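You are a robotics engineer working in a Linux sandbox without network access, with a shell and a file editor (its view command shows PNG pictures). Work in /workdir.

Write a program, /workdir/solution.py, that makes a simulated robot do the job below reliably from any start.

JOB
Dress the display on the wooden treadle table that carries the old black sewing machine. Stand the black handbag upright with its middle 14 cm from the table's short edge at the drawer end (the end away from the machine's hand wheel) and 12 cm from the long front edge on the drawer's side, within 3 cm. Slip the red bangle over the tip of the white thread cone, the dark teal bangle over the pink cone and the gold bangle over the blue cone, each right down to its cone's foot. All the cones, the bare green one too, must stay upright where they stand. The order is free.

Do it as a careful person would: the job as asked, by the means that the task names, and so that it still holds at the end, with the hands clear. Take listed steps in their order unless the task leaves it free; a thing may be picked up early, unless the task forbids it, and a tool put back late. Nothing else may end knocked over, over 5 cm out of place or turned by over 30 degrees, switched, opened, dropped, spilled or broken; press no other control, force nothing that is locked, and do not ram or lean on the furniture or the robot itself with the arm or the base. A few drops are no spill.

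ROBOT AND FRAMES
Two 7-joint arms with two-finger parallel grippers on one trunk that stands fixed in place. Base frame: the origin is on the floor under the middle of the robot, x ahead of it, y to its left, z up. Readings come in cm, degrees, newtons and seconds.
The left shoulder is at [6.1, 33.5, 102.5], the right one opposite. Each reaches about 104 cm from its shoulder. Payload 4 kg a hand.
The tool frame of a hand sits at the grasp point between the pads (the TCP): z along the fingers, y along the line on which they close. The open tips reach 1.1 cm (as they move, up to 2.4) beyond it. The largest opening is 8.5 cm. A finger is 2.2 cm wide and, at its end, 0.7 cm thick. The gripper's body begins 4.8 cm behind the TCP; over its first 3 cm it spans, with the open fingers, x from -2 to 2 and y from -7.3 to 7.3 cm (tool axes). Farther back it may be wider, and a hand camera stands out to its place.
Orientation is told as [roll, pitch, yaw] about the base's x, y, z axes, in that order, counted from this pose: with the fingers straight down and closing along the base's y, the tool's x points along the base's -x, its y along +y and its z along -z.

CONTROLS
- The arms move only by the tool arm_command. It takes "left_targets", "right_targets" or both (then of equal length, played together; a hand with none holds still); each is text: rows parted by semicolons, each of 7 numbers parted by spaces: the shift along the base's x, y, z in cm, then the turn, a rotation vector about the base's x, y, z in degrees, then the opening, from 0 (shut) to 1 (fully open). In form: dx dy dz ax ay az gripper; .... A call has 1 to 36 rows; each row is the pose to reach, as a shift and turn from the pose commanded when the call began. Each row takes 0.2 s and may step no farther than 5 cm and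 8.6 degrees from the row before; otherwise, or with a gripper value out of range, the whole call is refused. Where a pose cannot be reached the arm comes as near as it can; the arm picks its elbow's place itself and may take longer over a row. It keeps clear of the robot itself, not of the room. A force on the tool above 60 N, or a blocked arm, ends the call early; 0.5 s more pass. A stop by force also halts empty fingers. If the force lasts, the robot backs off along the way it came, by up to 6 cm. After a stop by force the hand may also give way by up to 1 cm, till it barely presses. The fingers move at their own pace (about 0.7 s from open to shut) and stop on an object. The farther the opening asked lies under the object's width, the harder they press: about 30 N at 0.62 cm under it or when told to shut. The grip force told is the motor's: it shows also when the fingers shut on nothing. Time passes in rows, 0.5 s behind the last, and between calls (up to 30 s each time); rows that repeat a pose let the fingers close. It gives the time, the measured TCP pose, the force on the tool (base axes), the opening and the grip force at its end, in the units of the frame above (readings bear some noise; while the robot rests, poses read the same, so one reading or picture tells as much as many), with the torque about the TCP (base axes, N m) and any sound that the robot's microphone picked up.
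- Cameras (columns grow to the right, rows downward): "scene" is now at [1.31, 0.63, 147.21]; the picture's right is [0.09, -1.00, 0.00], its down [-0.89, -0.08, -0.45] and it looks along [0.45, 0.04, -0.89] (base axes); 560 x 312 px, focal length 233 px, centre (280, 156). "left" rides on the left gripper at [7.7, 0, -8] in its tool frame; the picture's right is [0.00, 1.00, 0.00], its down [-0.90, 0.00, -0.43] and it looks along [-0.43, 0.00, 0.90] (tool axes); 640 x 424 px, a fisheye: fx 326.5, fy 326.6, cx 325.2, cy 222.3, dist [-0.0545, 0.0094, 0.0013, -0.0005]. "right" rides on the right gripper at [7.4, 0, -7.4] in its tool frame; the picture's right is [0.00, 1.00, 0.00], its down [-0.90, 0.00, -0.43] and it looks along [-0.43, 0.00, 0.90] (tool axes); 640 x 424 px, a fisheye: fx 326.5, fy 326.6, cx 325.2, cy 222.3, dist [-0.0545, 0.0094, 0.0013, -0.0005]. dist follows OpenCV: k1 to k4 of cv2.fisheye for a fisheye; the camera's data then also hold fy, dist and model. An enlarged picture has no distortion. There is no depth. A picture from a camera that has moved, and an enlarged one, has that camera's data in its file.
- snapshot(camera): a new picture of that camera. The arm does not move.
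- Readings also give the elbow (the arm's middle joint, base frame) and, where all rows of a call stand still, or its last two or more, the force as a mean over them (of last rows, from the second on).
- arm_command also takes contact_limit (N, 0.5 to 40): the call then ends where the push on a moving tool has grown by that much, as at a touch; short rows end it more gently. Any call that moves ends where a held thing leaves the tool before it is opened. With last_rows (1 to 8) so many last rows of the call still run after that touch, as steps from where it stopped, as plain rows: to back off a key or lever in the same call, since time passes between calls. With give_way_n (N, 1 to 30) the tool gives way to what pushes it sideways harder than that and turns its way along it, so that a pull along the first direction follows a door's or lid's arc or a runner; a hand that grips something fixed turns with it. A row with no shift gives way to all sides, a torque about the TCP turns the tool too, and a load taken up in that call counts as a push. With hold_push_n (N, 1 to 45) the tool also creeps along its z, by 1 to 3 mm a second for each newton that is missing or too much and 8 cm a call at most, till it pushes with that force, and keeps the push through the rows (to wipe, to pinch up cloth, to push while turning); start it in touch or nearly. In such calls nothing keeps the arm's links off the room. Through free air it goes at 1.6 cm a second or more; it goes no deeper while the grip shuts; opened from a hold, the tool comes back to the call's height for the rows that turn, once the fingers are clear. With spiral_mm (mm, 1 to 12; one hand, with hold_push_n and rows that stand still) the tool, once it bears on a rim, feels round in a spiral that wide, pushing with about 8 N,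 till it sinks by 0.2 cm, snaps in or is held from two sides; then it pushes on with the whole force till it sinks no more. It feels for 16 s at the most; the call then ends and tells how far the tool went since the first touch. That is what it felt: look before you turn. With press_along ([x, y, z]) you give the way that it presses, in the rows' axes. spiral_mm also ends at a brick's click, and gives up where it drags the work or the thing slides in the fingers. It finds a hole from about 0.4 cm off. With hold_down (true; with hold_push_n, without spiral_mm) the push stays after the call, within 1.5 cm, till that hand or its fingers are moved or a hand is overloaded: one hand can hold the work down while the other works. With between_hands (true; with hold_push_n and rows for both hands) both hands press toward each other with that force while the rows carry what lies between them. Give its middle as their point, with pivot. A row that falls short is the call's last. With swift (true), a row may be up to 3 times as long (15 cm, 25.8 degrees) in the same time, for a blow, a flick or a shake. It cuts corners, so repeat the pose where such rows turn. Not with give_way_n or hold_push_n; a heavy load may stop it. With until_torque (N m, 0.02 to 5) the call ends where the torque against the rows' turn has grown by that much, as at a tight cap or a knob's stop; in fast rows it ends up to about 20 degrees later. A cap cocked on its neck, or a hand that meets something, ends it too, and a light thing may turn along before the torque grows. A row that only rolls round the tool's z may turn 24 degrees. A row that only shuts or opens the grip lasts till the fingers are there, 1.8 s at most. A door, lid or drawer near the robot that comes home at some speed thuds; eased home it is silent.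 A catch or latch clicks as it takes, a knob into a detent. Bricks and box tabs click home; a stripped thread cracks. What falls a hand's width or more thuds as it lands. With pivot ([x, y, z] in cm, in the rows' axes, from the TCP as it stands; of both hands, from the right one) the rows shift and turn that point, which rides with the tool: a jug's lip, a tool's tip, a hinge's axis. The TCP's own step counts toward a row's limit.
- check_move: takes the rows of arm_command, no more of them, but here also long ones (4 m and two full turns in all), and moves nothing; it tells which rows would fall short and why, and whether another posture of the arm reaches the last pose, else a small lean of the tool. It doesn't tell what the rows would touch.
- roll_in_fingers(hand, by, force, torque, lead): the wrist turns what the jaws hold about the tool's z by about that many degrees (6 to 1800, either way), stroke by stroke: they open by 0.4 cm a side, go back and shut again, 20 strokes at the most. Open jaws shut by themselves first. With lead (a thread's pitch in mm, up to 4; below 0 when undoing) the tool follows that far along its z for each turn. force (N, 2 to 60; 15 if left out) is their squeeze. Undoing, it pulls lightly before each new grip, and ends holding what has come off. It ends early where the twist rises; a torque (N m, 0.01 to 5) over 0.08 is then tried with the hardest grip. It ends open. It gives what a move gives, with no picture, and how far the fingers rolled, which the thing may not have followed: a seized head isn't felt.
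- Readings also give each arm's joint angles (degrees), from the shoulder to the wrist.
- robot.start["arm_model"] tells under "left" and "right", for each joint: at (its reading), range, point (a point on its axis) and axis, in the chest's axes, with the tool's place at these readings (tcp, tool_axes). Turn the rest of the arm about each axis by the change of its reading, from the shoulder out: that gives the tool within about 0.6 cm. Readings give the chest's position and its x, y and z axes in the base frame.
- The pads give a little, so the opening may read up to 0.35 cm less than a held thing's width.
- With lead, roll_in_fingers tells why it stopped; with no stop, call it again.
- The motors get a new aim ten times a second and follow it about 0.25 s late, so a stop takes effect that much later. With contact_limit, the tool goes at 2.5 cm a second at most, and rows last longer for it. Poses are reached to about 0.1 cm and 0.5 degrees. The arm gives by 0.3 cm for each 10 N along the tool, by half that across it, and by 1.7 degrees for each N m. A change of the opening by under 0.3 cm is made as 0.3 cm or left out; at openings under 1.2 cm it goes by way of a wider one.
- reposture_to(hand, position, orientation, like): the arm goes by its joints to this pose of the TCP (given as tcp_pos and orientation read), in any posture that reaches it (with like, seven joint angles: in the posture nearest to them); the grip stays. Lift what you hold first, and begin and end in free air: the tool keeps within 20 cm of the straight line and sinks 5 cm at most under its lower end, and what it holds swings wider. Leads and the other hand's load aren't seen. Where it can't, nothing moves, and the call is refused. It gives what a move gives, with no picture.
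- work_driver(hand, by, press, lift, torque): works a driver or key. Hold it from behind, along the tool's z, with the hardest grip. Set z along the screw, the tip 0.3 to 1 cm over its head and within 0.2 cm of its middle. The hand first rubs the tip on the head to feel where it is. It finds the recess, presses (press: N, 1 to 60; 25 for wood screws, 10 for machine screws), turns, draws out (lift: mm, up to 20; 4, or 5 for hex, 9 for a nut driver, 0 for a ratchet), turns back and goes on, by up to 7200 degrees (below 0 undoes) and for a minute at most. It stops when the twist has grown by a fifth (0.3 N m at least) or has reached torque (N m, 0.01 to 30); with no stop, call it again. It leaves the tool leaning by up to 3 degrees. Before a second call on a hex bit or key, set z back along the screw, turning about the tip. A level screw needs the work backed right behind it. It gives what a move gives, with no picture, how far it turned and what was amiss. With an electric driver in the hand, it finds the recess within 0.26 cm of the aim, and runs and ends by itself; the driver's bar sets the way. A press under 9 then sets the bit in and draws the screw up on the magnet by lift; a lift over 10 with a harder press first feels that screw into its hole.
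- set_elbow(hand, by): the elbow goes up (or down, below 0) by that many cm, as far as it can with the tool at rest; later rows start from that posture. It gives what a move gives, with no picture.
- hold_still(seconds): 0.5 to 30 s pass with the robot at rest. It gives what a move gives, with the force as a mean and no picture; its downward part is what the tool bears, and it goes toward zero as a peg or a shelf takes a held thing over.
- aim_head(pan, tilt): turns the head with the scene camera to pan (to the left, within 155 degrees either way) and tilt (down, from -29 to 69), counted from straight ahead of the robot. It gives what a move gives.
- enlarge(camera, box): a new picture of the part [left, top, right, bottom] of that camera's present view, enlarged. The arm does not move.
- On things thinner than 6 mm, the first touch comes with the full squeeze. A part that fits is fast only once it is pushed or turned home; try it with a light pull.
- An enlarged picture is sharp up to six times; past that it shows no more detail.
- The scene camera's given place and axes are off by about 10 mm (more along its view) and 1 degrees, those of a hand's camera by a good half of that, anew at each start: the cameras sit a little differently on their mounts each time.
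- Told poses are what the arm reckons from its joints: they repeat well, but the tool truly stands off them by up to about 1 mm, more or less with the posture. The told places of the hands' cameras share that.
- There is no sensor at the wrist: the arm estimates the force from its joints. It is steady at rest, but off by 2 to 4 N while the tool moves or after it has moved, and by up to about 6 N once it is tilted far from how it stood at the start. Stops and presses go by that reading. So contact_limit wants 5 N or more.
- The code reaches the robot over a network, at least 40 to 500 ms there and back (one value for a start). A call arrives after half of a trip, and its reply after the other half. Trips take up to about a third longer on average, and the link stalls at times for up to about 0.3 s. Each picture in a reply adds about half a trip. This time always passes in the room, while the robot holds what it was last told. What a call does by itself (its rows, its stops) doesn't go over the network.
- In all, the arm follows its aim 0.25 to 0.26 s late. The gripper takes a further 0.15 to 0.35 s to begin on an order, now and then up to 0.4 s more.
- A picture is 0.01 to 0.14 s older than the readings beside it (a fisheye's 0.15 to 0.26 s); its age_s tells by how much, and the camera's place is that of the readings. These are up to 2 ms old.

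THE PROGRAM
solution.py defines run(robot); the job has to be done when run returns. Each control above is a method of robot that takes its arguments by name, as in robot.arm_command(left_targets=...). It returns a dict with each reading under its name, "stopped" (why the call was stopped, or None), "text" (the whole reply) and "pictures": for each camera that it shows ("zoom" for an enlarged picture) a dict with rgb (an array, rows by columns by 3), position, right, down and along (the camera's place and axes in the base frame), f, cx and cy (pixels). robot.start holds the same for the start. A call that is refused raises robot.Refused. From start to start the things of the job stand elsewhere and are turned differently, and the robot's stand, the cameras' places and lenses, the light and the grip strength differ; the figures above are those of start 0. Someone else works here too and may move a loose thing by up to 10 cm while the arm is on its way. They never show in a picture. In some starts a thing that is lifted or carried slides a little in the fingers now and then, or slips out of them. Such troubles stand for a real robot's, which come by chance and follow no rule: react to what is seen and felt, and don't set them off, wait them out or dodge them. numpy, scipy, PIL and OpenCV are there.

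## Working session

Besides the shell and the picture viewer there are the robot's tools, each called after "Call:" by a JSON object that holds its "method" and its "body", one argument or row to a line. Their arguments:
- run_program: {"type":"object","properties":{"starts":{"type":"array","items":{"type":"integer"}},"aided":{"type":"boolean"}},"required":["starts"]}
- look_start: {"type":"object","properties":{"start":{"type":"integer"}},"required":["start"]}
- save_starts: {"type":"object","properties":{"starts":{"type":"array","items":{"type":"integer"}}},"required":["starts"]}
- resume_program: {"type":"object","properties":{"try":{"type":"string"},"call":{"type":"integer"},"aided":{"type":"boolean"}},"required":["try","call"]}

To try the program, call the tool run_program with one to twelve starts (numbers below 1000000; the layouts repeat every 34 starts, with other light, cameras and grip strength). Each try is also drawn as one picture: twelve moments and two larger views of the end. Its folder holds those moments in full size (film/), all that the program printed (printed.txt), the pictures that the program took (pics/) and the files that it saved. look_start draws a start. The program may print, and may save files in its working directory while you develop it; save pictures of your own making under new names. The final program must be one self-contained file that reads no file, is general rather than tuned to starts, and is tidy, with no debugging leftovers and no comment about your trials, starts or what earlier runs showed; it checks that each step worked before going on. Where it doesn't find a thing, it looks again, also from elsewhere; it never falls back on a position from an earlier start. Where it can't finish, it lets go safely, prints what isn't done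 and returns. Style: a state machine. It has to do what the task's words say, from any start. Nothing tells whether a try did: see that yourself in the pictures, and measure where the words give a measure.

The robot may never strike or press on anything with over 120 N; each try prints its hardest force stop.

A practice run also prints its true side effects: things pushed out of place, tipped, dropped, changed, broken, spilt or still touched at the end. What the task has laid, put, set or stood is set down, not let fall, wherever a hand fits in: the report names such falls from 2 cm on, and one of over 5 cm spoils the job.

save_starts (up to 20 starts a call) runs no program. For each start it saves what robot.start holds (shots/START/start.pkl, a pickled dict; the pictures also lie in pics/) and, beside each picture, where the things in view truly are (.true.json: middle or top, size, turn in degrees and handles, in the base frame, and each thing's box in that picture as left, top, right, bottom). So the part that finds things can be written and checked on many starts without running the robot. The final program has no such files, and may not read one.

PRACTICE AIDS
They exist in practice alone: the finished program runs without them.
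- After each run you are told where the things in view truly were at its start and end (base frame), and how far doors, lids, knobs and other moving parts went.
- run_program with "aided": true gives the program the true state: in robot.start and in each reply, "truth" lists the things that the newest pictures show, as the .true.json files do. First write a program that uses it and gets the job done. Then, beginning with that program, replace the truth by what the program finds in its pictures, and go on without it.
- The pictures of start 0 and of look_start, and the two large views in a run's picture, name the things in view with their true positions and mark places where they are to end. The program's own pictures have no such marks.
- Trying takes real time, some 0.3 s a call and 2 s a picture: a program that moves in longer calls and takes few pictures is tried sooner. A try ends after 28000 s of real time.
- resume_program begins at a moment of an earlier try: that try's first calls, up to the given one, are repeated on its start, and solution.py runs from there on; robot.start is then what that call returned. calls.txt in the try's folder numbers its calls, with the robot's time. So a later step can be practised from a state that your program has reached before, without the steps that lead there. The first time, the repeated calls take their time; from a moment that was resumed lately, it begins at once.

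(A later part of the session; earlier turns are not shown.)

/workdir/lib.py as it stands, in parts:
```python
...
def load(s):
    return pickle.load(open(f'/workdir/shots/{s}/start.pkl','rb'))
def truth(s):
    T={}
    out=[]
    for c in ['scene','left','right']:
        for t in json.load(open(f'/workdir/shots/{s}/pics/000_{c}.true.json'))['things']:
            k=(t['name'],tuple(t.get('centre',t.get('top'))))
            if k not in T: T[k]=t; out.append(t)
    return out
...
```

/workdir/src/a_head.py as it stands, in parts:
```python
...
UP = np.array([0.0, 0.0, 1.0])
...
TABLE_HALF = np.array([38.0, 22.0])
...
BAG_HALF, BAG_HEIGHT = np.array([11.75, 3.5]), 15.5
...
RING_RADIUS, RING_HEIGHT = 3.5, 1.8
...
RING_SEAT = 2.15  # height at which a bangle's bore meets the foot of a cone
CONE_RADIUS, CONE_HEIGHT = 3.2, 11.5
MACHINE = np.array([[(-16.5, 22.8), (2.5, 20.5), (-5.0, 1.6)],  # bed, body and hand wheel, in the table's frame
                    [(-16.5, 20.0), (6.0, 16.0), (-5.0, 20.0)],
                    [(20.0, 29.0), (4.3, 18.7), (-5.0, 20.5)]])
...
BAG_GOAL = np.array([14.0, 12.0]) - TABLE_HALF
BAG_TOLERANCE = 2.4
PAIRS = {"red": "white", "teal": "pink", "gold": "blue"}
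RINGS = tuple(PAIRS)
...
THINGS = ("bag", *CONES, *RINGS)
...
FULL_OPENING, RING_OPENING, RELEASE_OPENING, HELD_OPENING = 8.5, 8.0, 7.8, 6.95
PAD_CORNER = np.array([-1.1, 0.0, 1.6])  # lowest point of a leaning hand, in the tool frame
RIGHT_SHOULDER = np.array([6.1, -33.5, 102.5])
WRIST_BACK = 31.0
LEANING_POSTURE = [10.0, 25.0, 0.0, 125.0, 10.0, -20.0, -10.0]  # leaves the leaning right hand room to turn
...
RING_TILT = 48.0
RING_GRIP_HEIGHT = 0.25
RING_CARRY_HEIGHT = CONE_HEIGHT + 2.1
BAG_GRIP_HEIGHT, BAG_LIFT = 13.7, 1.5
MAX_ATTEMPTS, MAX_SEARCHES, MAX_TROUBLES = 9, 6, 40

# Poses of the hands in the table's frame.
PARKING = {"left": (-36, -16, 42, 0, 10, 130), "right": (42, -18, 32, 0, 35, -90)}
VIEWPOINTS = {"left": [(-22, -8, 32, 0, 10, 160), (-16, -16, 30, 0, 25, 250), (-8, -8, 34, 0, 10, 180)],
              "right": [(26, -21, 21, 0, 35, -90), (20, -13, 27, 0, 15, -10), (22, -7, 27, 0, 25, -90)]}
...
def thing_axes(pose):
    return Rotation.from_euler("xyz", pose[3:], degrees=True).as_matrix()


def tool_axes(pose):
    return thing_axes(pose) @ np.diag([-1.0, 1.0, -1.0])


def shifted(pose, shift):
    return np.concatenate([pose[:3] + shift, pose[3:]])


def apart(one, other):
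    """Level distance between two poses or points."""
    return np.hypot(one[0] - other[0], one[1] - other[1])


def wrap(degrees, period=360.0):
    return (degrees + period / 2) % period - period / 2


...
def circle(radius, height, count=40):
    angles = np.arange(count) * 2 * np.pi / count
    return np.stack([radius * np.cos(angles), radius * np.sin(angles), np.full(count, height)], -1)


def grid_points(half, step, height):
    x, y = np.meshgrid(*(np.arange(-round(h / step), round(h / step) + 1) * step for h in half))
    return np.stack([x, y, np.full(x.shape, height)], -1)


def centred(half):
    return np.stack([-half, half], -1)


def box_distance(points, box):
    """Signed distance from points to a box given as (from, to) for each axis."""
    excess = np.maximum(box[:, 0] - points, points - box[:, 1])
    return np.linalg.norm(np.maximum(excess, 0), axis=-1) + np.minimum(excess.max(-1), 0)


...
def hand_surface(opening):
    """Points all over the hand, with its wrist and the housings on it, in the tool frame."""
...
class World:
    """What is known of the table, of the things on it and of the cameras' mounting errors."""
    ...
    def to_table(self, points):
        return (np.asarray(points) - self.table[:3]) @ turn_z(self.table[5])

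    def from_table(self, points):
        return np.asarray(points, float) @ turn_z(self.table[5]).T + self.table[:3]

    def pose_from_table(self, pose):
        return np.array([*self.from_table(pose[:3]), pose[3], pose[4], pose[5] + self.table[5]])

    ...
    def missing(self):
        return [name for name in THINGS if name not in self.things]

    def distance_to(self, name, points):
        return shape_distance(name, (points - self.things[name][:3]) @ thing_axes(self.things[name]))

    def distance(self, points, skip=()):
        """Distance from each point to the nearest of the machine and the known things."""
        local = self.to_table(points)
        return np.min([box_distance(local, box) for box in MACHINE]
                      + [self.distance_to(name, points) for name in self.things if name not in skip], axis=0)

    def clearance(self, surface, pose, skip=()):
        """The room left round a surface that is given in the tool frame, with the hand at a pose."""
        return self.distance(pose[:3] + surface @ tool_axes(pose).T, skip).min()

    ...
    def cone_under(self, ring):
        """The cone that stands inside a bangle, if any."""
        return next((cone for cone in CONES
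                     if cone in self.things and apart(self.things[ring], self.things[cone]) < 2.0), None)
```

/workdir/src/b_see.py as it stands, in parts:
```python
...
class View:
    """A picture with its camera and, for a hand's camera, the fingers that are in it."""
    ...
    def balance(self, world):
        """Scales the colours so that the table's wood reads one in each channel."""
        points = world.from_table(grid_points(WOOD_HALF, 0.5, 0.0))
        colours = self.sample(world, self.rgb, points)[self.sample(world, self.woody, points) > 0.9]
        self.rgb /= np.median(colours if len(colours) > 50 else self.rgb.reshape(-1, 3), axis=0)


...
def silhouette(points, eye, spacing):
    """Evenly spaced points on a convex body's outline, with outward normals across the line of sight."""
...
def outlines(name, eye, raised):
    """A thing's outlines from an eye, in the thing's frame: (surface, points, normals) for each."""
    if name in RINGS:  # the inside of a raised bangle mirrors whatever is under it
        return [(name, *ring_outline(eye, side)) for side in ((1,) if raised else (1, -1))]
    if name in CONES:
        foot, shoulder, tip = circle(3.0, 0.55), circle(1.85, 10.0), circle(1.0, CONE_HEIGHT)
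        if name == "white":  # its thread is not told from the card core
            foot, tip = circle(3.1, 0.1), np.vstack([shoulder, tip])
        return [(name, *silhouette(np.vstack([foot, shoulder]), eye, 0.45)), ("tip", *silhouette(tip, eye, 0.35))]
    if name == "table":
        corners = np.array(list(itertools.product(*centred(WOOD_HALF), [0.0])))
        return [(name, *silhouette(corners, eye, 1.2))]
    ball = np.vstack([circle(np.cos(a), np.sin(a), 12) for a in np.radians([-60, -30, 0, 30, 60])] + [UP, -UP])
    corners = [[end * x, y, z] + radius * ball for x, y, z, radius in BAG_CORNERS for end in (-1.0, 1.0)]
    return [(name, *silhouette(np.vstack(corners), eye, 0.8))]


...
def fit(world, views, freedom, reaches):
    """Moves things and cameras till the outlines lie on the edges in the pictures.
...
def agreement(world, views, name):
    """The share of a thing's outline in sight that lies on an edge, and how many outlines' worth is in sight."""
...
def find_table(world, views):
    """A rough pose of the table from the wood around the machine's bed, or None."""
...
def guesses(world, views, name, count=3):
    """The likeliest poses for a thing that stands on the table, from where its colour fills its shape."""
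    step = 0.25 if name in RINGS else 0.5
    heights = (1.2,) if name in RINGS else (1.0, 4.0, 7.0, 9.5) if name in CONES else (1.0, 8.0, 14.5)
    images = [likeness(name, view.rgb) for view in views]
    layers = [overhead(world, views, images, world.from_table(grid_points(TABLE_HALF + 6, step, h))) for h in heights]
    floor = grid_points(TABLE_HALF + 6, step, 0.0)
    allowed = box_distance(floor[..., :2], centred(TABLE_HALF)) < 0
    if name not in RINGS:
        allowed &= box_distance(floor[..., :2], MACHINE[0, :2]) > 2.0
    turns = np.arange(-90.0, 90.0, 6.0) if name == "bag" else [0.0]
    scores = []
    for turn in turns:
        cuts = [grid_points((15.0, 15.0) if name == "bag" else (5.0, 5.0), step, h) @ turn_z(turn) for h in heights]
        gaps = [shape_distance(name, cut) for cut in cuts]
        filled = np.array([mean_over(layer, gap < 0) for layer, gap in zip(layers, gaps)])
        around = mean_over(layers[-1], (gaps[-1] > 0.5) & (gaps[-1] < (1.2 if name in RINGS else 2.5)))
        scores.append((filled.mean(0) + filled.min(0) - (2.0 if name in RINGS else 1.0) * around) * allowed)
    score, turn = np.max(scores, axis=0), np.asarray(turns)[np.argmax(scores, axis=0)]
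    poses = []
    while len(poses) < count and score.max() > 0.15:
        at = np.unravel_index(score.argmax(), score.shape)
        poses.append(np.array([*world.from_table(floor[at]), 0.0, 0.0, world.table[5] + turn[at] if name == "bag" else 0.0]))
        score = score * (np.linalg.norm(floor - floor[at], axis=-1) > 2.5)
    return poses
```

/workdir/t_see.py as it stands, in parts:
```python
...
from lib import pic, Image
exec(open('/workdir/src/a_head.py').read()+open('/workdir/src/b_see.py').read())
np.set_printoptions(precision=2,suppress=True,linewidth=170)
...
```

View /workdir/my/a.png

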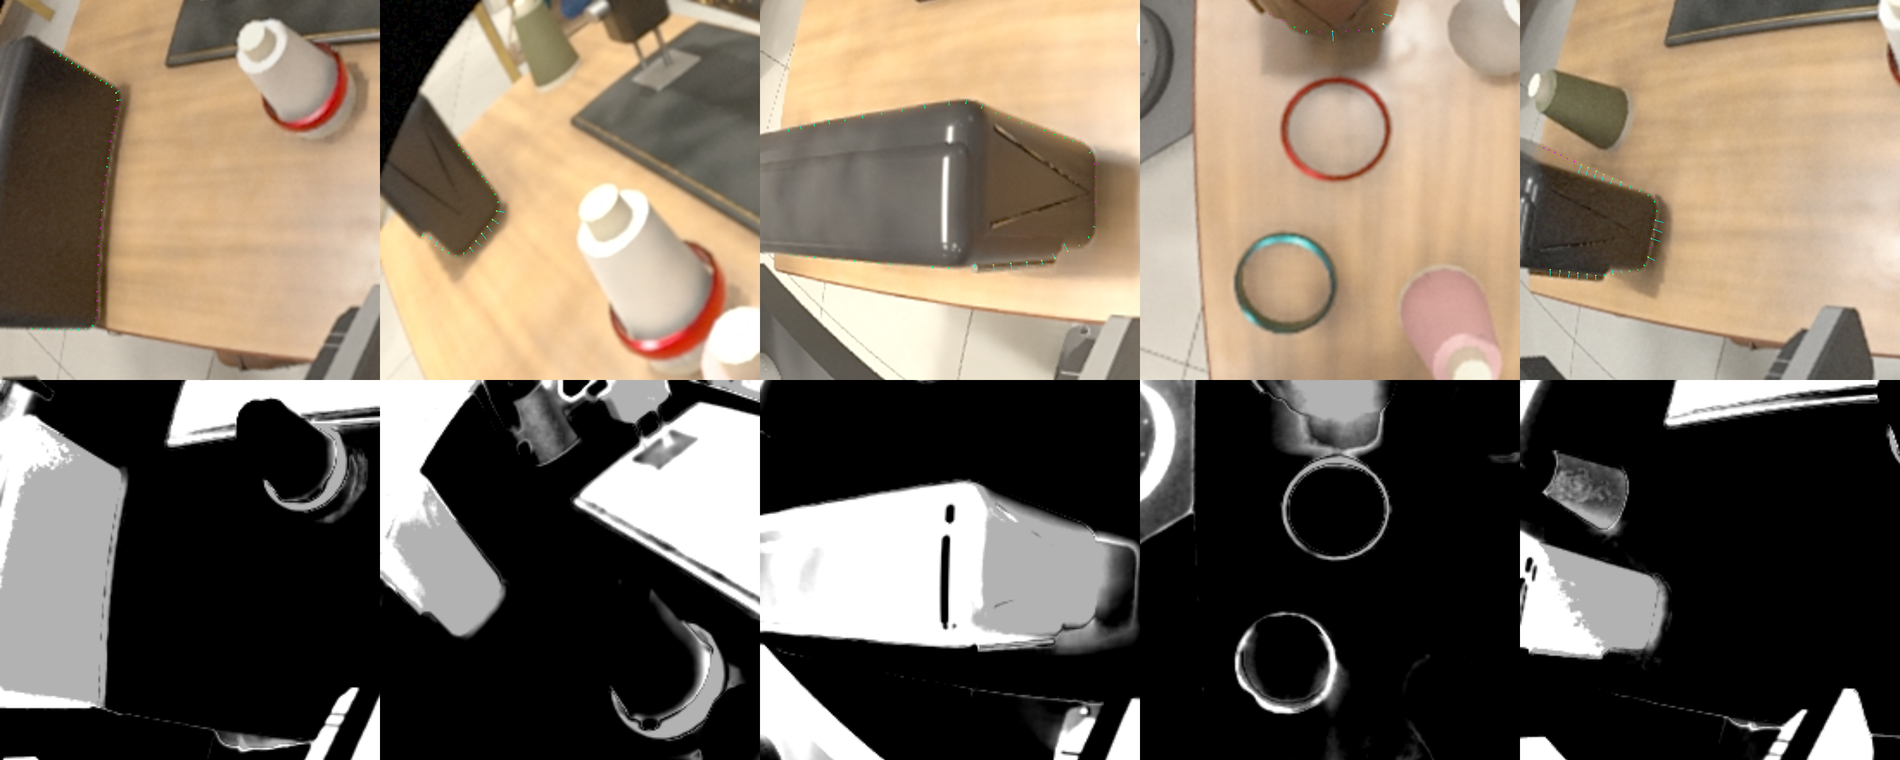

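```bash
cd /workdir && python3 - <<'EOF'
s=open('/workdir/src/b_see.py').read()
s=s.replace('''    return [(name, *silhouette(np.vstack(corners), eye, 0.8))]
''','''    points, normals = silhouette(np.vstack(corners), eye, 0.8)
    upper = points[:, 2] > 4.0  # the bag's foot merges with its shadow
    return [(name, points[upper], normals[upper])]
''')
s=s.replace('''        poses.append(np.array([*world.from_table(floor[at]), 0.0, 0.0, world.table[5] + turn[at] if name == "bag" else 0.0]))
''','''        yaw = world.table[5] + turn[at] if name == "bag" else 0.0
        poses.append(np.array([*world.from_table(floor[at]), 0.0, 0.0, yaw]))
''')
s+='''

def standing(name):
    """The freedom of a thing that stands on the table."""
    return [2.0, 2.0, 0.0, 0.0, 0.0, 10.0 if name == "bag" else 0.0]


def try_pose(world, views, name, pose, freedom, reaches=(1.0, 0.5, 0.3)):
    """Fits a thing from a pose. Returns its agreement, how much of it is in sight and the fitted pose."""
    world.things[name] = pose.copy()
    fit(world, views, {name: freedom}, reaches)
    return (*agreement(world, views, name), world.things.pop(name))


def locate(world, views, name):
    """Searches the pictures for a thing. Returns the agreement and the pose of the best find."""
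    finds = [try_pose(world, views, name, pose, standing(name)) for pose in guesses(world, views, name)]
    if name in RINGS:
        if finds and max(find[0] for find in finds) < SURE and len(views) > 1:
            finds += [try_pose(world, views, name, shifted(find[2], 0.7 * UP), [2, 2, 1, 15, 15, 0], (1.5, 1, 1, 0.5, 0.3))
                      for find in finds[:2]]
        finds += [try_pose(world, views, name, world.seat(cone), [0.1, 0.1, 0, 0, 0, 0], (0.4,))
                  for cone in CONES if cone in world.things]
    rivals = [pose for other, pose in world.things.items() if (other in RINGS) == (name in RINGS)]
    finds = [(quality - 0.15 * (np.hypot(*pose[3:5]) > 1), pose) for quality, sight, pose in finds
             if sight > 0.3 and all(apart(pose, rival) > 2.0 for rival in rivals)]
    return max(finds, key=lambda find: find[0], default=(0.0, None))


def track(world, views, name, tolerance):
    """Brings a thing's pose up to date, or forgets it if it is gone. Tells whether anything changed."""
    known, quality, sight, pose = world.things.get(name), 0.0, 1.0, None
    if known is not None:
        if agreement(world, views, name)[1] < 0.3:
            return False
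        quality, sight, pose = try_pose(world, views, name, known, standing(name), (0.8, 0.4))
    if quality < SURE:
        better, elsewhere = locate(world, views, name)
        if better > max(quality + 0.15, FAIR):
            quality, pose = better, elsewhere
    if known is not None and quality < POOR and sight > 0.4:
        return True
    moved = quality > FAIR and (known is None or apart(pose, known) > tolerance or abs(pose[5] - known[5]) > 6 * tolerance)
    if moved or known is not None:
        world.things[name] = pose if moved else known
    return moved


def calibrate(world, views):
    """Fits the table, everything on it and the hands' cameras to pictures from several sides."""
    frame = {"table": [3.0, 3.0, 0.3, 0.0, 0.0, 3.0], "left": [0.8] * 6, "right": [0.8] * 6}
    fit(world, views, frame, (4.0, 2.5, 1.5, 0.8))
    for name in THINGS:
        track(world, views, name, 0.0)
    fit(world, views, {**frame, **{name: standing(name) for name in world.things}}, (0.8, 0.5, 0.3, 0.3))
'''
open('/workdir/src/b_see.py','w').write(s)
s=open('/workdir/src/a_head.py').read()
s=s.replace('''# Poses of the hands in''','''# Shares of an outline that lie on edges in a picture.
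SURE, FAIR, POOR = 0.72, 0.55, 0.25

# Poses of the hands in''')
open('/workdir/src/a_head.py','w').write(s)
EOF
cat > src/c_plan.py <<'EOF'


# ---------------------------------------------------------------------------- planning

def ring_grips(world, foot, opening, skip, tilt=RING_TILT):
    """Poses in which the right hand holds a bangle with its foot at a point: (clearance, pose), best first."""
    surface, options = hand_surface(opening), []
    for turn in np.arange(-80.0, 81.0, 5.0) if tilt == RING_TILT else np.arange(-130.0, 101.0, 5.0):
        pose = np.array([0.0, 0.0, 0.0, 0.0, tilt, world.table[5] - 90.0 + turn])
        axes = tool_axes(pose)
        pose[:2] = (foot - axes @ (PAD_CORNER * [tilt / RING_TILT, 1.0, 1.0]))[:2]
        pose[2] = foot[2] + RING_GRIP_HEIGHT - (axes @ PAD_CORNER)[2]
        reach = np.linalg.norm(pose[:3] - WRIST_BACK * axes[:, 2] - RIGHT_SHOULDER)
        if 25.5 < reach < 71.0:
            gap = world.clearance(surface, pose, skip)
            options.append((min(gap, 1.0) + 0.3 * min(gap, 2.0) + 0.1 * min(reach, 29.0) - 0.004 * abs(turn), gap, pose))
    return [option[1:] for option in sorted(options, key=lambda option: -option[0]) if option[1] > 0.0]


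def free_spot(world, ring):
    """A place near a held bangle where it can be laid down and taken again."""
    spots = world.from_table(grid_points((18.0, 8.0), 1.0, 0.0).reshape(-1, 3) + [14.0, -8.0, 0.0])
    room = world.distance(spots + UP, [ring]) - RING_RADIUS
    cost = np.linalg.norm((spots - world.things[ring][:3])[:, :2], axis=1) + 8.0 * np.maximum(4.0 - room, 0.0)
    for spot in spots[np.argsort(cost)[:60:5]]:
        if any(gap > 0.6 for gap, _ in ring_grips(world, spot, RING_OPENING, [ring])):
            return spot
    return spots[np.argmax(room)]


def bag_gaps(world, x, y, turn):
    """For poses of the bag in the table's frame: the room round it, and how far it hangs over the edge."""
    c, s = np.cos(np.radians(turn)), np.sin(np.radians(turn))
    gap, overhang = np.full(x.shape, 9.0), np.zeros(x.shape)
    for name, pose in world.things.items():
        if name != "bag":
            px, py = world.to_table(pose[:3])[:2]
            offsets = np.stack([c * (px - x) + s * (py - y), c * (py - y) - s * (px - x)], -1)
            radius = RING_RADIUS if name in RINGS else CONE_RADIUS
            gap = np.minimum(gap, box_distance(offsets, centred(BAG_HALF)) - radius)
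    for u, v in itertools.product(np.linspace(-BAG_HALF[0], BAG_HALF[0], 13), (-BAG_HALF[1], BAG_HALF[1])):
        side = np.stack([x + c * u - s * v, y + s * u + c * v], -1)
        gap = np.minimum(gap, box_distance(side, MACHINE[0, :2]))
        overhang = np.maximum(overhang, box_distance(side, centred(TABLE_HALF)))
    return gap, overhang


def bag_route(world):
    """Poses of the bag that take it, carried low, round the other things to its goal; and the least room on the way."""
    bag = world.things["bag"]
    start = np.append(world.to_table(bag[:3])[:2], bag[5] - world.table[5])
    xs = BAG_GOAL[0] + np.arange(-6.0, max(start[0] - BAG_GOAL[0], 20.0) + 6.0, 0.75)
    ys = BAG_GOAL[1] + np.arange(-10.5, max(start[1] - BAG_GOAL[1], 4.0) + 3.0, 0.75)
    x, y, turn = np.meshgrid(xs, ys, start[2] + np.arange(-105.0, 106.0, 5.0), indexing="ij")
    gap, overhang = bag_gaps(world, x, y, turn)
    toll = 1 + 3 * np.maximum(2.5 - gap, 0) ** 2 + 300 * np.maximum(0.6 - gap, 0) + 0.2 * overhang

    index, links = np.arange(x.size).reshape(x.shape), []
    for step in itertools.product((-1, 0, 1), repeat=3):
        if step > (0, 0, 0):
            here = tuple(slice(max(-k, 0), n - max(k, 0)) for k, n in zip(step, x.shape))
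            there = tuple(slice(max(k, 0), n - max(-k, 0)) for k, n in zip(step, x.shape))
            cost = 0.375 * np.linalg.norm(step) * (toll[here] + toll[there])
            links.append((cost.ravel(), index[here].ravel(), index[there].ravel()))
    costs, sources, targets = (np.concatenate(column) for column in zip(*links))
    first = np.argmin((x - start[0]) ** 2 + (y - start[1]) ** 2 + (turn - start[2]) ** 2)
    travel, previous = dijkstra(sparse.csr_matrix((costs, (sources, targets)), shape=(x.size, x.size)),
                                directed=False, indices=first, return_predecessors=True)

    miss = np.hypot(x - BAG_GOAL[0], y - BAG_GOAL[1])
    ending = 12 * miss ** 2 + 40 * np.maximum(2.0 - gap, 0) ** 2 + 8 * overhang + np.where(miss > 2.0, np.inf, 0)
    chain = [np.argmin(travel + ending.ravel())]
    while chain[0] != first:
        chain.insert(0, previous[chain[0]])
    route = np.stack([x, y, turn], -1).reshape(-1, 3)[chain]
    route = ndimage.uniform_filter1d(np.vstack([start, start, route[1:], route[-1], route[-1]]), 3, axis=0, mode="nearest")
    poses = [world.pose_from_table([px, py, 0.0, 0.0, 0.0, yaw]) for px, py, yaw in route]
    return np.array(poses), gap.ravel()[chain[min(3, len(chain) - 1):]].min()
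EOF
cat > src/d_hand.py <<'EOF'


# ---------------------------------------------------------------------------- moving

class Trouble(Exception):
    """A step did not go as it should."""


def path(stops, step):
    """Poses, one for each row, on straight lines through the given ones."""
    poses = []
    for start, end in zip(stops, stops[1:]):
        change = end - start
        count = int(max(np.linalg.norm(change[:3]) / step, np.linalg.norm(change[3:]) / min(7.0, 4.0 * step))) + 1
        poses += [start + change * share for share in np.arange(1, count + 1) / count]
    return poses


class Hand:
    """One arm with its gripper."""

    def __init__(self, robot, side):
        self.robot, self.side = robot, side
        self.pose, self.opening, self.asked_opening = np.zeros(6), FULL_OPENING, FULL_OPENING
        self.read(robot.start)

    def read(self, reply):
        pose = np.array([*reply[self.side + "_tcp_pos"], *reply[self.side + "_orientation"]])
        pose[5] = self.pose[5] + wrap(pose[5] - self.pose[5])
        self.pose, self.opening = pose, reply[self.side + "_gripper_width"]

    def holds(self):
        return self.asked_opening == 0 and abs(self.opening - HELD_OPENING) < 0.4

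    def rows(self, poses):
        lines, back = [], thing_axes(self.pose).T
        for pose in poses:
            turn = Rotation.from_matrix(thing_axes(pose) @ back).as_rotvec(degrees=True)
            numbers = (*(pose - self.pose)[:3], *turn, self.asked_opening / FULL_OPENING)
            lines.append(" ".join(f"{number:.3f}" for number in numbers))
        return {self.side + "_targets": ";".join(lines)}

    def reaches(self, stops):
        poses = path([self.pose, *stops], 5.0)
        return "every row is in reach" in self.robot.check_move(**self.rows(poses[::-(len(poses) // 36 + 1)][::-1]))

    def play(self, poses, **options):
        """Runs through poses, one a row. Tells whether a force stopped the hand."""
        held = self.holds()
        for part in np.array_split(poses, len(poses) // 23 + 1):
            reply = self.robot.arm_command(**self.rows(part), **options)
            self.read(reply)
            if held and self.asked_opening == 0 and (not self.holds() or "left the tool" in (reply["stopped"] or "")):
                raise Trouble("it slipped out of the fingers")
            if reply["stopped"]:
                return True
            if np.linalg.norm((self.pose - part[-1]) * [1, 1, 1, 0.3, 0.3, 0.3]) > 1.2:
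                raise Trouble("the arm fell short")
        return False

    def move(self, *stops, step=3.5):
        if self.play(path([self.pose, *stops, stops[-1], stops[-1]], step)):
            raise Trouble("the arm was stopped")

    def touch(self, goal, step, force):
        """Feels its way toward a pose. Tells whether it met something."""
        return self.play(path([self.pose, goal, goal], step), contact_limit=force)

    def set_opening(self, width):
        self.asked_opening = width
        self.play([self.pose] * 6)

    def reposture(self, pose, joints):
        self.read(self.robot.reposture_to(hand=self.side, position=pose[:3].tolist(), like=joints,
                                          orientation=wrap(pose[3:]).tolist()))
        self.pose[5] = pose[5] + wrap(self.pose[5] - pose[5])
EOF
cat > src/e_job.py <<'EOF'


# ---------------------------------------------------------------------------- the job

class Dresser:
    """The state machine. Each state does one step, checks it and returns the next state."""

    def __init__(self, robot):
        self.robot, self.world = robot, World()
        self.left, self.right = Hand(robot, "left"), Hand(robot, "right")
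        self.task, self.hand = None, self.right
        self.load = None  # the held thing's place in the tool frame and its turn against the hand
        self.route = None
        self.needs_regrip = False
        self.set_down = set()  # bangles that were lowered onto their seats by hand
        self.attempts = dict.fromkeys(("bag", *RINGS), 0)
        self.searches, self.checked = 0, False

    def run(self):
        state, troubles = self.survey, 0
        while state is not None:
            try:
                state = state()
            except (Trouble, self.robot.Refused) as trouble:
                print(f"{self.task or 'looking'}, {state.__name__.replace('_', ' ')}: {trouble}")
                troubles += 1
                state = self.after_trouble(state, troubles)
        left_over = [task for task in self.attempts if not self.is_done(task)]
        print("Not done: " + ", ".join(left_over) if left_over else "The display is dressed.")

    def after_trouble(self, state, troubles):
        if state == self.finish or troubles > MAX_TROUBLES + 2:
            return None
        if troubles > MAX_TROUBLES:
            self.attempts = dict.fromkeys(self.attempts, MAX_ATTEMPTS)
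            return self.finish
        if not self.hand.holds():
            return self.let_go
        if self.task == "bag" or state in (self.lay_ring_aside, self.lower_load):
            return self.lower_load
        return self.lay_ring_aside

    # ------------------------------------------------------------------------ helpers

    def is_done(self, task):
        world = self.world
        if task not in world.things:
            return False
        if task == "bag":
            return apart(world.to_table(world.things[task][:3]), BAG_GOAL) < BAG_TOLERANCE
        return task in self.set_down and world.cone_under(task) == PAIRS[task]

    def view(self, hand):
        view = View(hand.side, self.robot.snapshot(camera=hand.side)["pictures"][hand.side], hand)
        view.balance(self.world)
        return view

    def look(self):
        """Looks at what is near the working hand. Tells whether anything has moved or is gone."""
        world, views, changed = self.world, [self.view(self.hand)], False
        if self.load is not None:
            self.follow_load()
            quality, _, pose = try_pose(world, views, self.task, self.held_pose(), [1, 1, 1, 0, 0, 0], (1.2, 0.6, 0.3))
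            if quality > FAIR:
                self.take_load(pose)
            self.follow_load()
        for name in THINGS:
            if name == self.task:
                if self.load is None:
                    before = world.things.get(name)
                    track(world, views, name, 0.0)
                    changed |= before is None or name not in world.things or apart(before, world.things[name]) > 1.0
            elif name not in world.things or world.distance_to(name, self.hand.pose[:3] * [1, 1, 0] + world.table[2] * UP) < 25:
                changed |= track(world, views, name, 2.0 if name == "bag" else 0.7)
        return changed

    def take_load(self, pose):
        self.load = ((pose - self.hand.pose)[:3] @ tool_axes(self.hand.pose), pose[5] - self.hand.pose[5])

    def held_pose(self):
        offset, turn = self.load
        yaw = self.hand.pose[5] + turn if self.task == "bag" else 0.0
        return np.array([*(self.hand.pose[:3] + tool_axes(self.hand.pose) @ offset), 0.0, 0.0, yaw])

    def follow_load(self):
        self.world.things[self.task] = self.held_pose()

    def way_to(self, hand, goal):
        """The stops of the lowest way to a pose that keeps clear of everything."""
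        surface, skip = hand_surface(max(hand.opening, hand.asked_opening)), []
        if self.load is not None and hand is self.hand:
            surface = np.vstack([surface, self.load[0] + circle(RING_RADIUS, 0.0) @ tool_axes(hand.pose)])
            skip = [self.task]
        margin = min(1.5, *(self.world.clearance(surface, pose, skip) - 0.2 for pose in (hand.pose, goal)))
        for height in (0.0, 20.0, 26.0, 32.0):
            stops = [shifted(pose, max(height - self.world.height(pose), 0.0) * UP) for pose in (hand.pose, goal)]
            if all(self.world.clearance(surface, pose, skip) > margin for pose in path(stops, 2.5)):
                break
        return [*stops, goal] if height else [goal]

    def travel(self, hand, goal):
        hand.move(*self.way_to(hand, goal), step=3.5 if self.load is None else 1.5)

    def visit(self, hand, place):
        """Takes a hand as near as it gets to a pose in the table's frame."""
        goal = self.world.pose_from_table(place)
        if np.linalg.norm(goal - hand.pose) > 5.0:
            try:
                self.travel(hand, goal)
            except Trouble as trouble:
                print(f"{hand.side} hand, on its way: {trouble}")

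    def go_above(self, grips, height):
        """Takes the right hand to a height above the best grip that it can reach, and returns that grip."""
        for _, grip in grips[:8]:
            stops = self.way_to(self.right, shifted(grip, height * UP))
            if self.right.reaches([*stops, grip]):
                self.right.move(*stops, step=3.5 if self.load is None else 1.5)
                return grip
        if grips and self.load is None:
            self.visit(self.right, PARKING["right"])
            self.right.reposture(self.right.pose, LEANING_POSTURE)
        raise Trouble("no grip is in reach" if grips else "there is no room for the hand")

    # ------------------------------------------------------------------------ states: looking

    def survey(self):
        world, pictures = self.world, self.robot.start["pictures"]
        views = [View(hand.side, pictures[hand.side], hand) for hand in (self.left, self.right)]
        wide_views = [View("scene", pictures["scene"])]
        for pan, tilt in ((0, 55), (35, 50), (-35, 50), (0, 30), (None, None)):
            world.table = find_table(world, views + wide_views)
            if world.table is not None:
                break
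            if pan is None:
                print("The table was not found.")
                return None
            self.robot.aim_head(pan=pan, tilt=tilt)
            wide_views.append(View("scene", self.robot.snapshot(camera="scene")["pictures"]["scene"]))
        for view in views:
            view.balance(world)
        for hand, places in ((self.left, VIEWPOINTS["left"][:2]), (self.right, VIEWPOINTS["right"][1::-1])):
            for place in places:
                self.visit(hand, place)
                views.append(self.view(hand))
        calibrate(world, views)
        if agreement(world, views, "table")[0] < FAIR:
            print("The table's edges were not found.")
            return self.finish
        return self.choose

    def look_round(self):
        """Looks over the table from both sides, and from more places while something is missing."""
        self.task, views = None, []
        for round_number, places in enumerate(zip(VIEWPOINTS["right"], VIEWPOINTS["left"])):
            for hand, place in zip((self.right, self.left), places):
                self.visit(hand, place)
                views.append(self.view(hand))
            for name in THINGS:
                track(self.world, views, name, 0.7)
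            if not self.world.missing():
                break
        self.searches += bool(self.world.missing())
        self.checked = True
        return self.choose

    def choose(self):
        world = self.world
        tasks = [task for task, count in self.attempts.items()
                 if count < MAX_ATTEMPTS and not self.is_done(task) and {task, PAIRS.get(task, task)} <= set(world.things)]
        if not self.checked and (not tasks or world.missing() and self.searches < MAX_SEARCHES):
            return self.look_round
        if not tasks:
            return self.finish
        self.task = min(tasks, key=lambda task: (self.attempts[task] // 3, self.room_at_goal(task)))
        self.attempts[self.task] += 1
        self.checked = False
        self.hand, other = (self.left, self.right) if self.task == "bag" else (self.right, self.left)
        self.visit(other, PARKING[other.side])
        return self.reach_bag if self.task == "bag" else self.reach_ring

    def room_at_goal(self, task):
        """Orders the work: the bag first, then the cone that leaves the hand the least room."""
        if task == "bag":
            return -1.0
        grips = ring_grips(self.world, self.world.seat(PAIRS[task])[:3], RELEASE_OPENING, [task, PAIRS[task]])
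        return max((gap for gap, _ in grips), default=np.inf)

    # ------------------------------------------------------------------------ states: the bag

    def bag_grip(self):
        bag, table = self.world.things["bag"], self.world.table
        return np.array([*bag[:2], table[2] + BAG_GRIP_HEIGHT, 0.0, 0.0, table[5] + 180 + wrap(bag[5] - table[5], 180)])

    def reach_bag(self):
        self.left.asked_opening = FULL_OPENING
        for height in (12.0, 6.5):
            self.travel(self.left, shifted(self.bag_grip(), height * UP))
            if self.look():
                return self.withdraw
        self.route, room = bag_route(self.world)
        if room < 0.3:
            raise Trouble("its way is blocked")
        grip = self.bag_grip()
        self.left.move(shifted(grip, 4.0 * UP), step=1.5)
        if self.left.touch(grip, 0.5, 8):
            raise Trouble("the fingers met something")
        return self.carry_bag

    def carry_bag(self):
        hand, bag = self.left, self.world.things["bag"]
        hand.set_opening(0)
        if not hand.holds():
            raise Trouble("the fingers missed it")
        self.take_load(bag)
        lifted = shifted(hand.pose, BAG_LIFT * UP)
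        hand.move(lifted, step=0.5)
        hand.move(*(lifted + self.route - self.route[0]), step=1.5)
        return self.lower_load

    # ------------------------------------------------------------------------ states: a bangle

    def reach_ring(self):
        world, hand, ring = self.world, self.right, self.task
        self.set_down.discard(ring)
        aim, skip = world.things[ring].copy(), [ring, world.cone_under(ring)]
        for tilt in (RING_TILT, 30.0, 15.0, 0.0):
            grips = ring_grips(world, aim[:3], RING_OPENING, skip, tilt)
            if grips:
                break
        self.needs_regrip = tilt != RING_TILT or np.hypot(*aim[3:5]) > 8.0
        hand.asked_opening = RING_OPENING
        grip = self.go_above(grips, 14.0)
        for lower in (3.0, None):
            if self.look():
                return self.withdraw
            grip[:2] += (world.things[ring] - aim)[:2]
            aim = world.things[ring].copy()
            if lower:
                hand.move(shifted(grip, 12.0 * UP), shifted(grip, lower * UP))
        if hand.touch(grip, 0.5, 8):
            raise Trouble("the fingers met something")
        return self.lift_ring

    def lift_ring(self):
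        world, hand, ring = self.world, self.right, self.task
        hand.set_opening(0)
        if not hand.holds():
            raise Trouble("the fingers missed it")
        self.take_load(world.things[ring])
        if world.cone_under(ring) == PAIRS[ring] and not self.needs_regrip:
            hand.move(shifted(hand.pose, 1.5 * UP), step=0.5)
            return self.thread_ring
        hand.move(shifted(hand.pose, (RING_CARRY_HEIGHT - world.height(world.things[ring])) * UP), step=1.5)
        self.look()
        return self.carry_ring

    def carry_ring(self):
        world, hand, ring, cone = self.world, self.right, self.task, PAIRS[self.task]
        for _ in range(3):
            sag = (tool_axes(hand.pose) @ (PAD_CORNER - self.load[0]))[2] - RING_GRIP_HEIGHT
            if self.needs_regrip or sag > 1.0 or cone not in world.things:
                break
            grips = ring_grips(world, world.seat(cone)[:3], RELEASE_OPENING, [ring, cone])
            if not grips or apart(world.things[ring], world.things[cone]) > 0.8:
                self.go_above(grips, RING_CARRY_HEIGHT - RING_SEAT + max(sag, 0.0))
                self.look()
            else:
                return self.thread_ring
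        return self.lay_ring_aside

    def thread_ring(self):
        world, hand, ring = self.world, self.right, self.task
        seat = world.seat(PAIRS[ring])
        for _ in range(2):
            goal = shifted(hand.pose, (seat - self.held_pose())[:3])
            hand.move(shifted(goal, (hand.pose[2] - goal[2]) * UP), step=1.0)
            if hand.pose[2] < goal[2] + 1.0 or not hand.touch(shifted(goal, UP), 0.5, 6):
                hand.touch(shifted(goal, -0.8 * UP), 0.2, 5)
            self.look()
            if world.things[ring][2] < seat[2] + 0.6:
                self.set_down.add(ring)
                return self.let_go
        raise Trouble("it did not go down to the foot")

    def lay_ring_aside(self):
        world, hand, ring = self.world, self.right, self.task
        self.follow_load()
        hand.move(shifted(hand.pose, max(RING_CARRY_HEIGHT - world.height(world.things[ring]), 0.0) * UP), step=1.5)
        grips = ring_grips(world, free_spot(world, ring), RING_OPENING, [ring], round(hand.pose[4] / 3) * 3.0)
        hand.move(shifted(self.go_above(grips, RING_CARRY_HEIGHT + 1.0), 5.0 * UP), step=1.5)
        return self.lower_load

    # ------------------------------------------------------------------------ states: letting go

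    def lower_load(self):
        """Lowers what the hand holds till it stands on something."""
        hand = self.hand
        if self.task == "bag":
            drop = self.world.height(hand.pose) - BAG_GRIP_HEIGHT + 0.6
        else:
            drop = self.world.height(hand.pose[:3] + tool_axes(hand.pose) @ PAD_CORNER) - 0.15
        hand.touch(shifted(hand.pose, -drop * UP), 0.3, 5)
        return self.let_go

    def let_go(self):
        world, task = self.world, self.task
        if self.load is not None:
            self.follow_load()
            self.load = None
            cone = world.cone_under(task) if task in RINGS else None
            world.things[task][2] = world.table[2]
            if cone:
                world.things[task] = world.seat(cone)
        self.hand.set_opening(FULL_OPENING if task == "bag" else RELEASE_OPENING)
        return self.withdraw

    def withdraw(self):
        hand, height = self.hand, 29.0 if self.hand is self.left else 18.0
        hand.move(shifted(hand.pose, max(height - self.world.height(hand.pose), 0.0) * UP), step=2.0)
        self.look()
        return self.choose

    def finish(self):
        for hand in (self.left, self.right):
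            if hand.asked_opening == 0:
                hand.set_opening(RELEASE_OPENING)
            self.visit(hand, PARKING[hand.side])
        return None


def run(robot):
    Dresser(robot).run()
EOF
cat > src/z_dev.py <<'EOF'


import json, time, traceback
def _tpose(t): return np.array([*t['centre'][:2],t['centre'][2]-t['size'][2]/2,t['tilt'],0,t['yaw']])
class Dev(Dresser):
    def __init__(self,robot):
        super().__init__(robot); self.f=open('trace.txt','w'); self.log=[]; self.truth=[]; self.now=0; self.errs=[]
        for hand in (self.left,self.right):
            def wrapread(hand=hand,orig=hand.read):
                def read(reply):
                    orig(reply); self.now=reply['time']; hand.joints=reply[hand.side+'_joint angles']
                    if self.world.table is not None:
                        self.say('     ',hand.side[0],self.world.to_table(hand.pose[:3]).round(2),(hand.pose[3:]-[0,0,self.world.table[5]]).round(),hand.opening,np.round(hand.joints).astype(int),reply[hand.side+'_wrist_force'],reply['stopped'] or '',reply.get('heard',''),[reply[k] for k in reply if 'out of reach' in k] or '')
                return read
            hand.read=wrapread()
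        for name in 'survey look_round choose reach_bag carry_bag reach_ring lift_ring carry_ring thread_ring lay_ring_aside lower_load let_go withdraw finish'.split():
            def wrapstate(name=name,orig=getattr(self,name)):
                def state():
                    self.say('==',name,self.task); t=time.process_time()
                    try: r=orig()
                    except Exception as e: self.say('!! ',repr(e)); raise
                    if name in('survey','look_round'): self.report(); self.say('   errors',{k:v.round(2) for k,v in self.world.errors.items()},'table',self.world.table.round(2))
                    return r
                state.__name__=name
                return state
            setattr(self,name,wrapstate())
    def say(self,*a): print(f'{self.now:6.1f}',*a,file=self.f,flush=True)
    def view(self,hand):
        r=self.robot.snapshot(camera=hand.side); self.truth+=[t for t in r.get('truth',[]) if 'centre' in t]
        view=View(hand.side,r['pictures'][hand.side],hand); view.balance(self.world)
        self.log.append(dict(cam=hand.side,pose=hand.pose.tolist(),opening=hand.opening,task=self.task,held=self.load is not None,truth=r.get('truth'),table=self.world.table.tolist(),things={k:v.tolist() for k,v in self.world.things.items()},errors={k:v.tolist() for k,v in self.world.errors.items()}))
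        json.dump(self.log,open('log.json','w')); self.say('   picture',len(self.log)-1)
        return view
    def report(self):
        out=[]
        for n in THINGS:
            if n not in self.world.things: out.append(n+':MISSING'); continue
            p=self.world.things[n]; kind='quilted handbag' if n=='bag' else 'bangle' if n in RINGS else 'thread cone'
            ts=[_tpose(t) for t in self.truth if t['name']==kind]
            s=f'{n}{self.world.to_table(p[:3]).round(1)}'
            if ts:
                t=min(ts,key=lambda t:np.linalg.norm((t-p)[:3]))
                if apart(t,p)<6.5 or n=='bag': s+=f' e{apart(t,p):.2f}/{p[2]-t[2]:.1f}'+(f' TILT{t[3]}' if t[3]>4 else '')
            out.append(s)
        self.say('   ',' '.join(out)); self.truth=[]
    def look(self):
        c=super().look(); self.report()
        if c: self.say('   CHANGED')
        return c
def run(robot):
    np.set_printoptions(precision=2,suppress=True,linewidth=200)
    d=Dev(robot); d.run(); print('time',d.now,'attempts',list(d.attempts.values()),'cpu',round(time.process_time()))
EOF
cat > build.sh <<'EOF'
#!/bin/sh
cd /workdir; cat src/a_head.py src/b_see.py src/c_plan.py src/d_hand.py src/e_job.py > my/final.py
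if [ "$1" = dev ]; then cat my/final.py src/z_dev.py > solution.py; else cp my/final.py solution.py; fi
python3 -c "import ast;ast.parse(open('solution.py').read())"; wc -l solution.py
EOF
chmod +x build.sh; ./build.sh dev
cat > t_plan.py <<'EOF'
import time, sys
from lib import *
exec(open('my/final.py').read())
def tpose(t): return np.array([*t['centre'][:2],t['centre'][2]-t['size'][2]/2,0,0,t['yaw']])
def world_of(s):
    T=truth(s); w=World()
    tb=[t for t in T if t['name']=='treadle table top']
    w.table=np.array([*tb[0]['top'],0,0,tb[0]['yaw']]) if tb else np.array({10:[60.5,8.5],12:[60.5,8.5],22:[65.5,13.5],27:[65.5,8.5],31:[65.5,13.5]}[s]+[76,0,0,-70.])
    lx=lambda p:w.to_table(p[:3])[0]
    for n,p in zip(RINGS,sorted([tpose(t) for t in T if t['name']=='bangle'],key=lx)): w.things[n]=p*[1,1,1,0,0,0]
    for n,p in zip(('green','white','pink','blue'),sorted([tpose(t) for t in T if t['name']=='thread cone'],key=lx)): w.things[n]=p*[1,1,1,0,0,0]
    w.things['bag']=tpose([t for t in T if t['name']=='quilted handbag'][0])
    return w
if __name__=='__main__':
  for s in range(34):
    w=world_of(s); t=time.time(); route,gap=bag_route(w); t=time.time()-t
    d=load(s); W=World()
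    class H:
        def __init__(h,side): h.pose=np.array([*d[side+'_tcp_pos'],*d[side+'_orientation']]); h.opening=8.5
    tb=find_table(W,[View(c,d['pictures'][c],None if c=='scene' else H(c)) for c in ('left','right','scene')])
    out=f'{s} {w.table[:2]} {(tb-w.table)[[0,1,5]]} bag {(w.to_table(route[-1,:3])[:2]-BAG_GOAL).round(1)} {route[-1,5]-w.table[5]:.0f} n{len(route)} gap {gap:.1f} {t:.1f}s |'
    w.things['bag']=route[-1]
    for r in ('teal','red','gold'):
        c=PAIRS[r]
        g,y=ring_grips(w,w.things[r][:3],8,[r])[0]; g2,y2=ring_grips(w,w.seat(c)[:3],7.8,[r,c])[0]
        w.things[r]=w.seat(c)
        out+=f' {y[5]+160:.0f}:{g:.1f} {y2[5]+160:.0f}:{g2:.1f} |'
    print(out)
EOF
python3 t_plan.py
```

```text
1080 solution.py
0 [55.5  3.5] [ 0.5 -0.5  1. ] bag [0. 0.] 2 n29 gap 4.7 0.2s | -45:2.1 0:2.1 | -35:6.6 -10:2.1 | 15:6.9 10:2.1 |
1 [65.5 13.5] [-0.5 -0.5 -2. ] bag [0.8 0. ] -88 n26 gap 2.0 0.2s | -55:1.4 0:2.7 | 0:6.4 -10:2.0 | 0:6.7 10:2.1 |
2 [60.5  3.5] [-0.5  0.5 -2. ] bag [ 0.  -1.5] -18 n31 gap 1.7 0.2s | 55:1.5 -10:1.5 | -25:5.9 -10:2.1 | 0:7.4 40:2.1 |
3 [65.5 13.5] [-0.5 -0.5 -2. ] bag [0. 0.] 2 n27 gap 5.6 0.2s | 55:1.7 0:2.1 | 0:7.0 -10:2.1 | 0:7.6 10:2.1 |
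4 [55.5 13.5] [ 0.5 -0.5  1. ] bag [0. 0.] 2 n27 gap 3.2 0.2s | -50:1.9 15:1.4 | -5:7.4 -30:2.1 | 25:6.2 0:3.2 |
5 [60.5 13.5] [-0.5  0.5 -2. ] bag [ 0. -0.] 2 n30 gap 4.9 0.2s | 55:1.5 5:1.1 | 0:7.1 -45:2.1 | 5:6.7 0:2.4 |
6 [55.5  8.5] [ 0.5  0.5 -2. ] bag [0. 0.] -38 n27 gap 2.1 0.2s | 55:1.9 -35:2.0 | -25:7.3 0:3.2 | 20:6.2 40:2.0 |
7 [60.5 13.5] [-1.5  0.5 -2. ] bag [0. 0.] -88 n25 gap 2.4 0.2s | 0:2.1 0:2.6 | 0:6.0 0:3.5 | 5:9.7 35:2.0 |
8 [60.5  8.5] [-0.5  0.5 -2. ] bag [0. 0.] 2 n25 gap 4.9 0.2s | 35:1.6 0:1.2 | 0:8.9 -25:1.8 | 5:11.1 0:2.1 |
9 [60.5  3.5] [-0.5 -0.5 -2. ] bag [0. 0.] 2 n26 gap 6.1 0.2s | 50:1.4 -15:0.7 | -20:7.0 -10:1.9 | 10:5.9 35:2.0 |
10 [60.5  8.5] [-0.5 -0.5  1. ] bag [0. 0.] 2 n28 gap 6.1 0.2s | 55:1.5 20:0.8 | -5:6.2 -60:2.3 | 5:7.7 10:2.1 |
11 [60.5  8.5] [-0.5 -0.5  1. ] bag [0. 0.] 2 n27 gap 2.9 0.2s | -55:1.4 10:1.2 | -15:6.7 -30:2.2 | 15:10.4 35:2.1 |
12 [60.5  8.5] [-1.5 -0.5  1. ] bag [ 0. -0.] 2 n28 gap 6.3 0.2s | 55:1.5 0:2.1 | -15:6.7 -10:2.1 | 5:7.7 10:2.1 |
13 [60.5  8.5] [-0.5 -0.5  1. ] bag [0. 0.] -33 n26 gap 2.0 0.2s | -55:1.4 10:1.2 | -15:7.5 -30:2.0 | 5:9.0 0:1.9 |
14 [65.5 13.5] [-1.5  0.5 -2. ] bag [0.8 0.8] -28 n30 gap 1.7 0.2s | 55:1.5 5:0.5 | 0:7.4 -45:2.2 | 0:8.4 40:2.0 |
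15 [55.5 13.5] [ 0.5 -0.5  1. ] bag [0. 0.] 2 n26 gap 5.6 0.2s | 60:1.6 0:2.1 | -10:7.1 -10:2.1 | 25:4.9 0:2.1 |
16 [65.5  8.5] [-1.5 -0.5  1. ] bag [ 0. -0.] 2 n33 gap 3.7 0.2s | -55:1.4 -20:2.1 | 0:8.6 0:3.1 | 0:8.0 10:2.0 |
17 [55.5  8.5] [0.5 0.5 1. ] bag [0. 0.] 2 n27 gap 4.1 0.2s | -60:1.5 -50:2.2 | -25:8.0 0:5.5 | 25:5.8 45:2.3 |
18 [60.5  8.5] [-0.5  0.5 -2. ] bag [ 0. -0.] 2 n27 gap 6.0 0.2s | -35:1.6 0:1.7 | -15:9.7 -10:2.1 | 0:6.3 0:2.2 |
19 [60.5 13.5] [-0.5  0.5 -2. ] bag [0. 0.] 2 n27 gap 5.4 0.2s | 60:1.5 0:2.7 | 0:6.4 -10:2.4 | 15:6.2 10:2.2 |
20 [60.5  3.5] [-0.5 -0.5 -2. ] bag [ 0. -0.] 2 n27 gap 6.0 0.2s | -45:1.6 -10:1.5 | -25:8.7 -15:2.2 | 0:7.1 50:2.2 |
21 [60.5  8.5] [-0.5 -0.5 -2. ] bag [ 0.  -0.8] 22 n30 gap 1.9 0.2s | -55:1.4 -5:0.6 | -15:6.7 -30:2.1 | 5:7.6 30:2.1 |
22 [65.5 13.5] [-1.5 -0.5  1. ] bag [1.5 0.7] -63 n26 gap 1.9 0.2s | 55:1.5 -15:1.4 | 0:7.8 0:2.1 | 0:6.5 20:2.1 |
23 [55.5  3.5] [ 0.5 -0.5  1. ] bag [ 0.8 -0. ] -83 n26 gap 1.9 0.2s | -55:1.4 10:1.3 | -35:6.0 -55:2.0 | 20:3.6 0:3.2 |
24 [60.5  3.5] [-0.5 -0.5 -2. ] bag [0. 0.] 2 n28 gap 3.3 0.2s | 55:1.5 0:2.1 | -20:4.3 -10:2.1 | 0:6.0 0:2.7 |
25 [55.5  3.5] [-0.5 -0.5  1. ] bag [ 0.  -0.8] 37 n27 gap 1.8 0.2s | -55:1.7 0:2.2 | -30:6.0 0:2.9 | 20:7.6 0:2.3 |
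26 [60.5 13.5] [ 0.5 -0.5  1. ] bag [ 0. -0.] 2 n29 gap 6.2 0.2s | -55:1.4 0:2.1 | 0:7.0 -10:2.1 | 5:7.6 10:2.1 |
27 [65.5  8.5] [-1.5 -0.5 -2. ] bag [ 0.  -0.8] 2 n27 gap 2.1 0.2s | -10:1.6 0:1.9 | 0:6.1 -10:2.1 | 0:7.3 0:3.0 |
28 [55.5  8.5] [ 0.5 -1.5  1. ] bag [0. 0.] 2 n28 gap 4.0 0.2s | 50:1.8 0:2.1 | -20:6.3 -10:2.1 | 20:6.7 10:2.1 |
29 [60.5  8.5] [-0.5 -0.5 -2. ] bag [ 0. -0.] 2 n26 gap 6.2 0.2s | 55:1.5 0:2.1 | -10:7.1 -10:2.1 | 5:5.6 0:2.7 |
30 [55.5  3.5] [-0.5 -0.5  1. ] bag [ 0. -0.] 2 n29 gap 5.0 0.2s | -60:1.5 -15:1.4 | -30:5.5 0:3.1 | 10:6.5 25:2.2 |
31 [65.5 13.5] [-0.5 -0.5  1. ] bag [ 0. -0.] 2 n29 gap 3.0 0.2s | -55:1.4 -5:1.7 | 0:7.0 -10:2.1 | 0:6.3 0:2.0 |
32 [55.5  8.5] [-0.5 -0.5  1. ] bag [0. 0.] 2 n27 gap 5.4 0.2s | -55:1.4 0:2.3 | -25:5.9 -5:2.1 | 30:4.4 5:2.2 |
33 [60.5 13.5] [-0.5 -0.5  1. ] bag [ 0.  -1.5] -13 n30 gap 1.7 0.2s | 60:1.5 -5:0.6 | 0:6.7 -25:1.8 | 0:8.0 25:2.2 |
```

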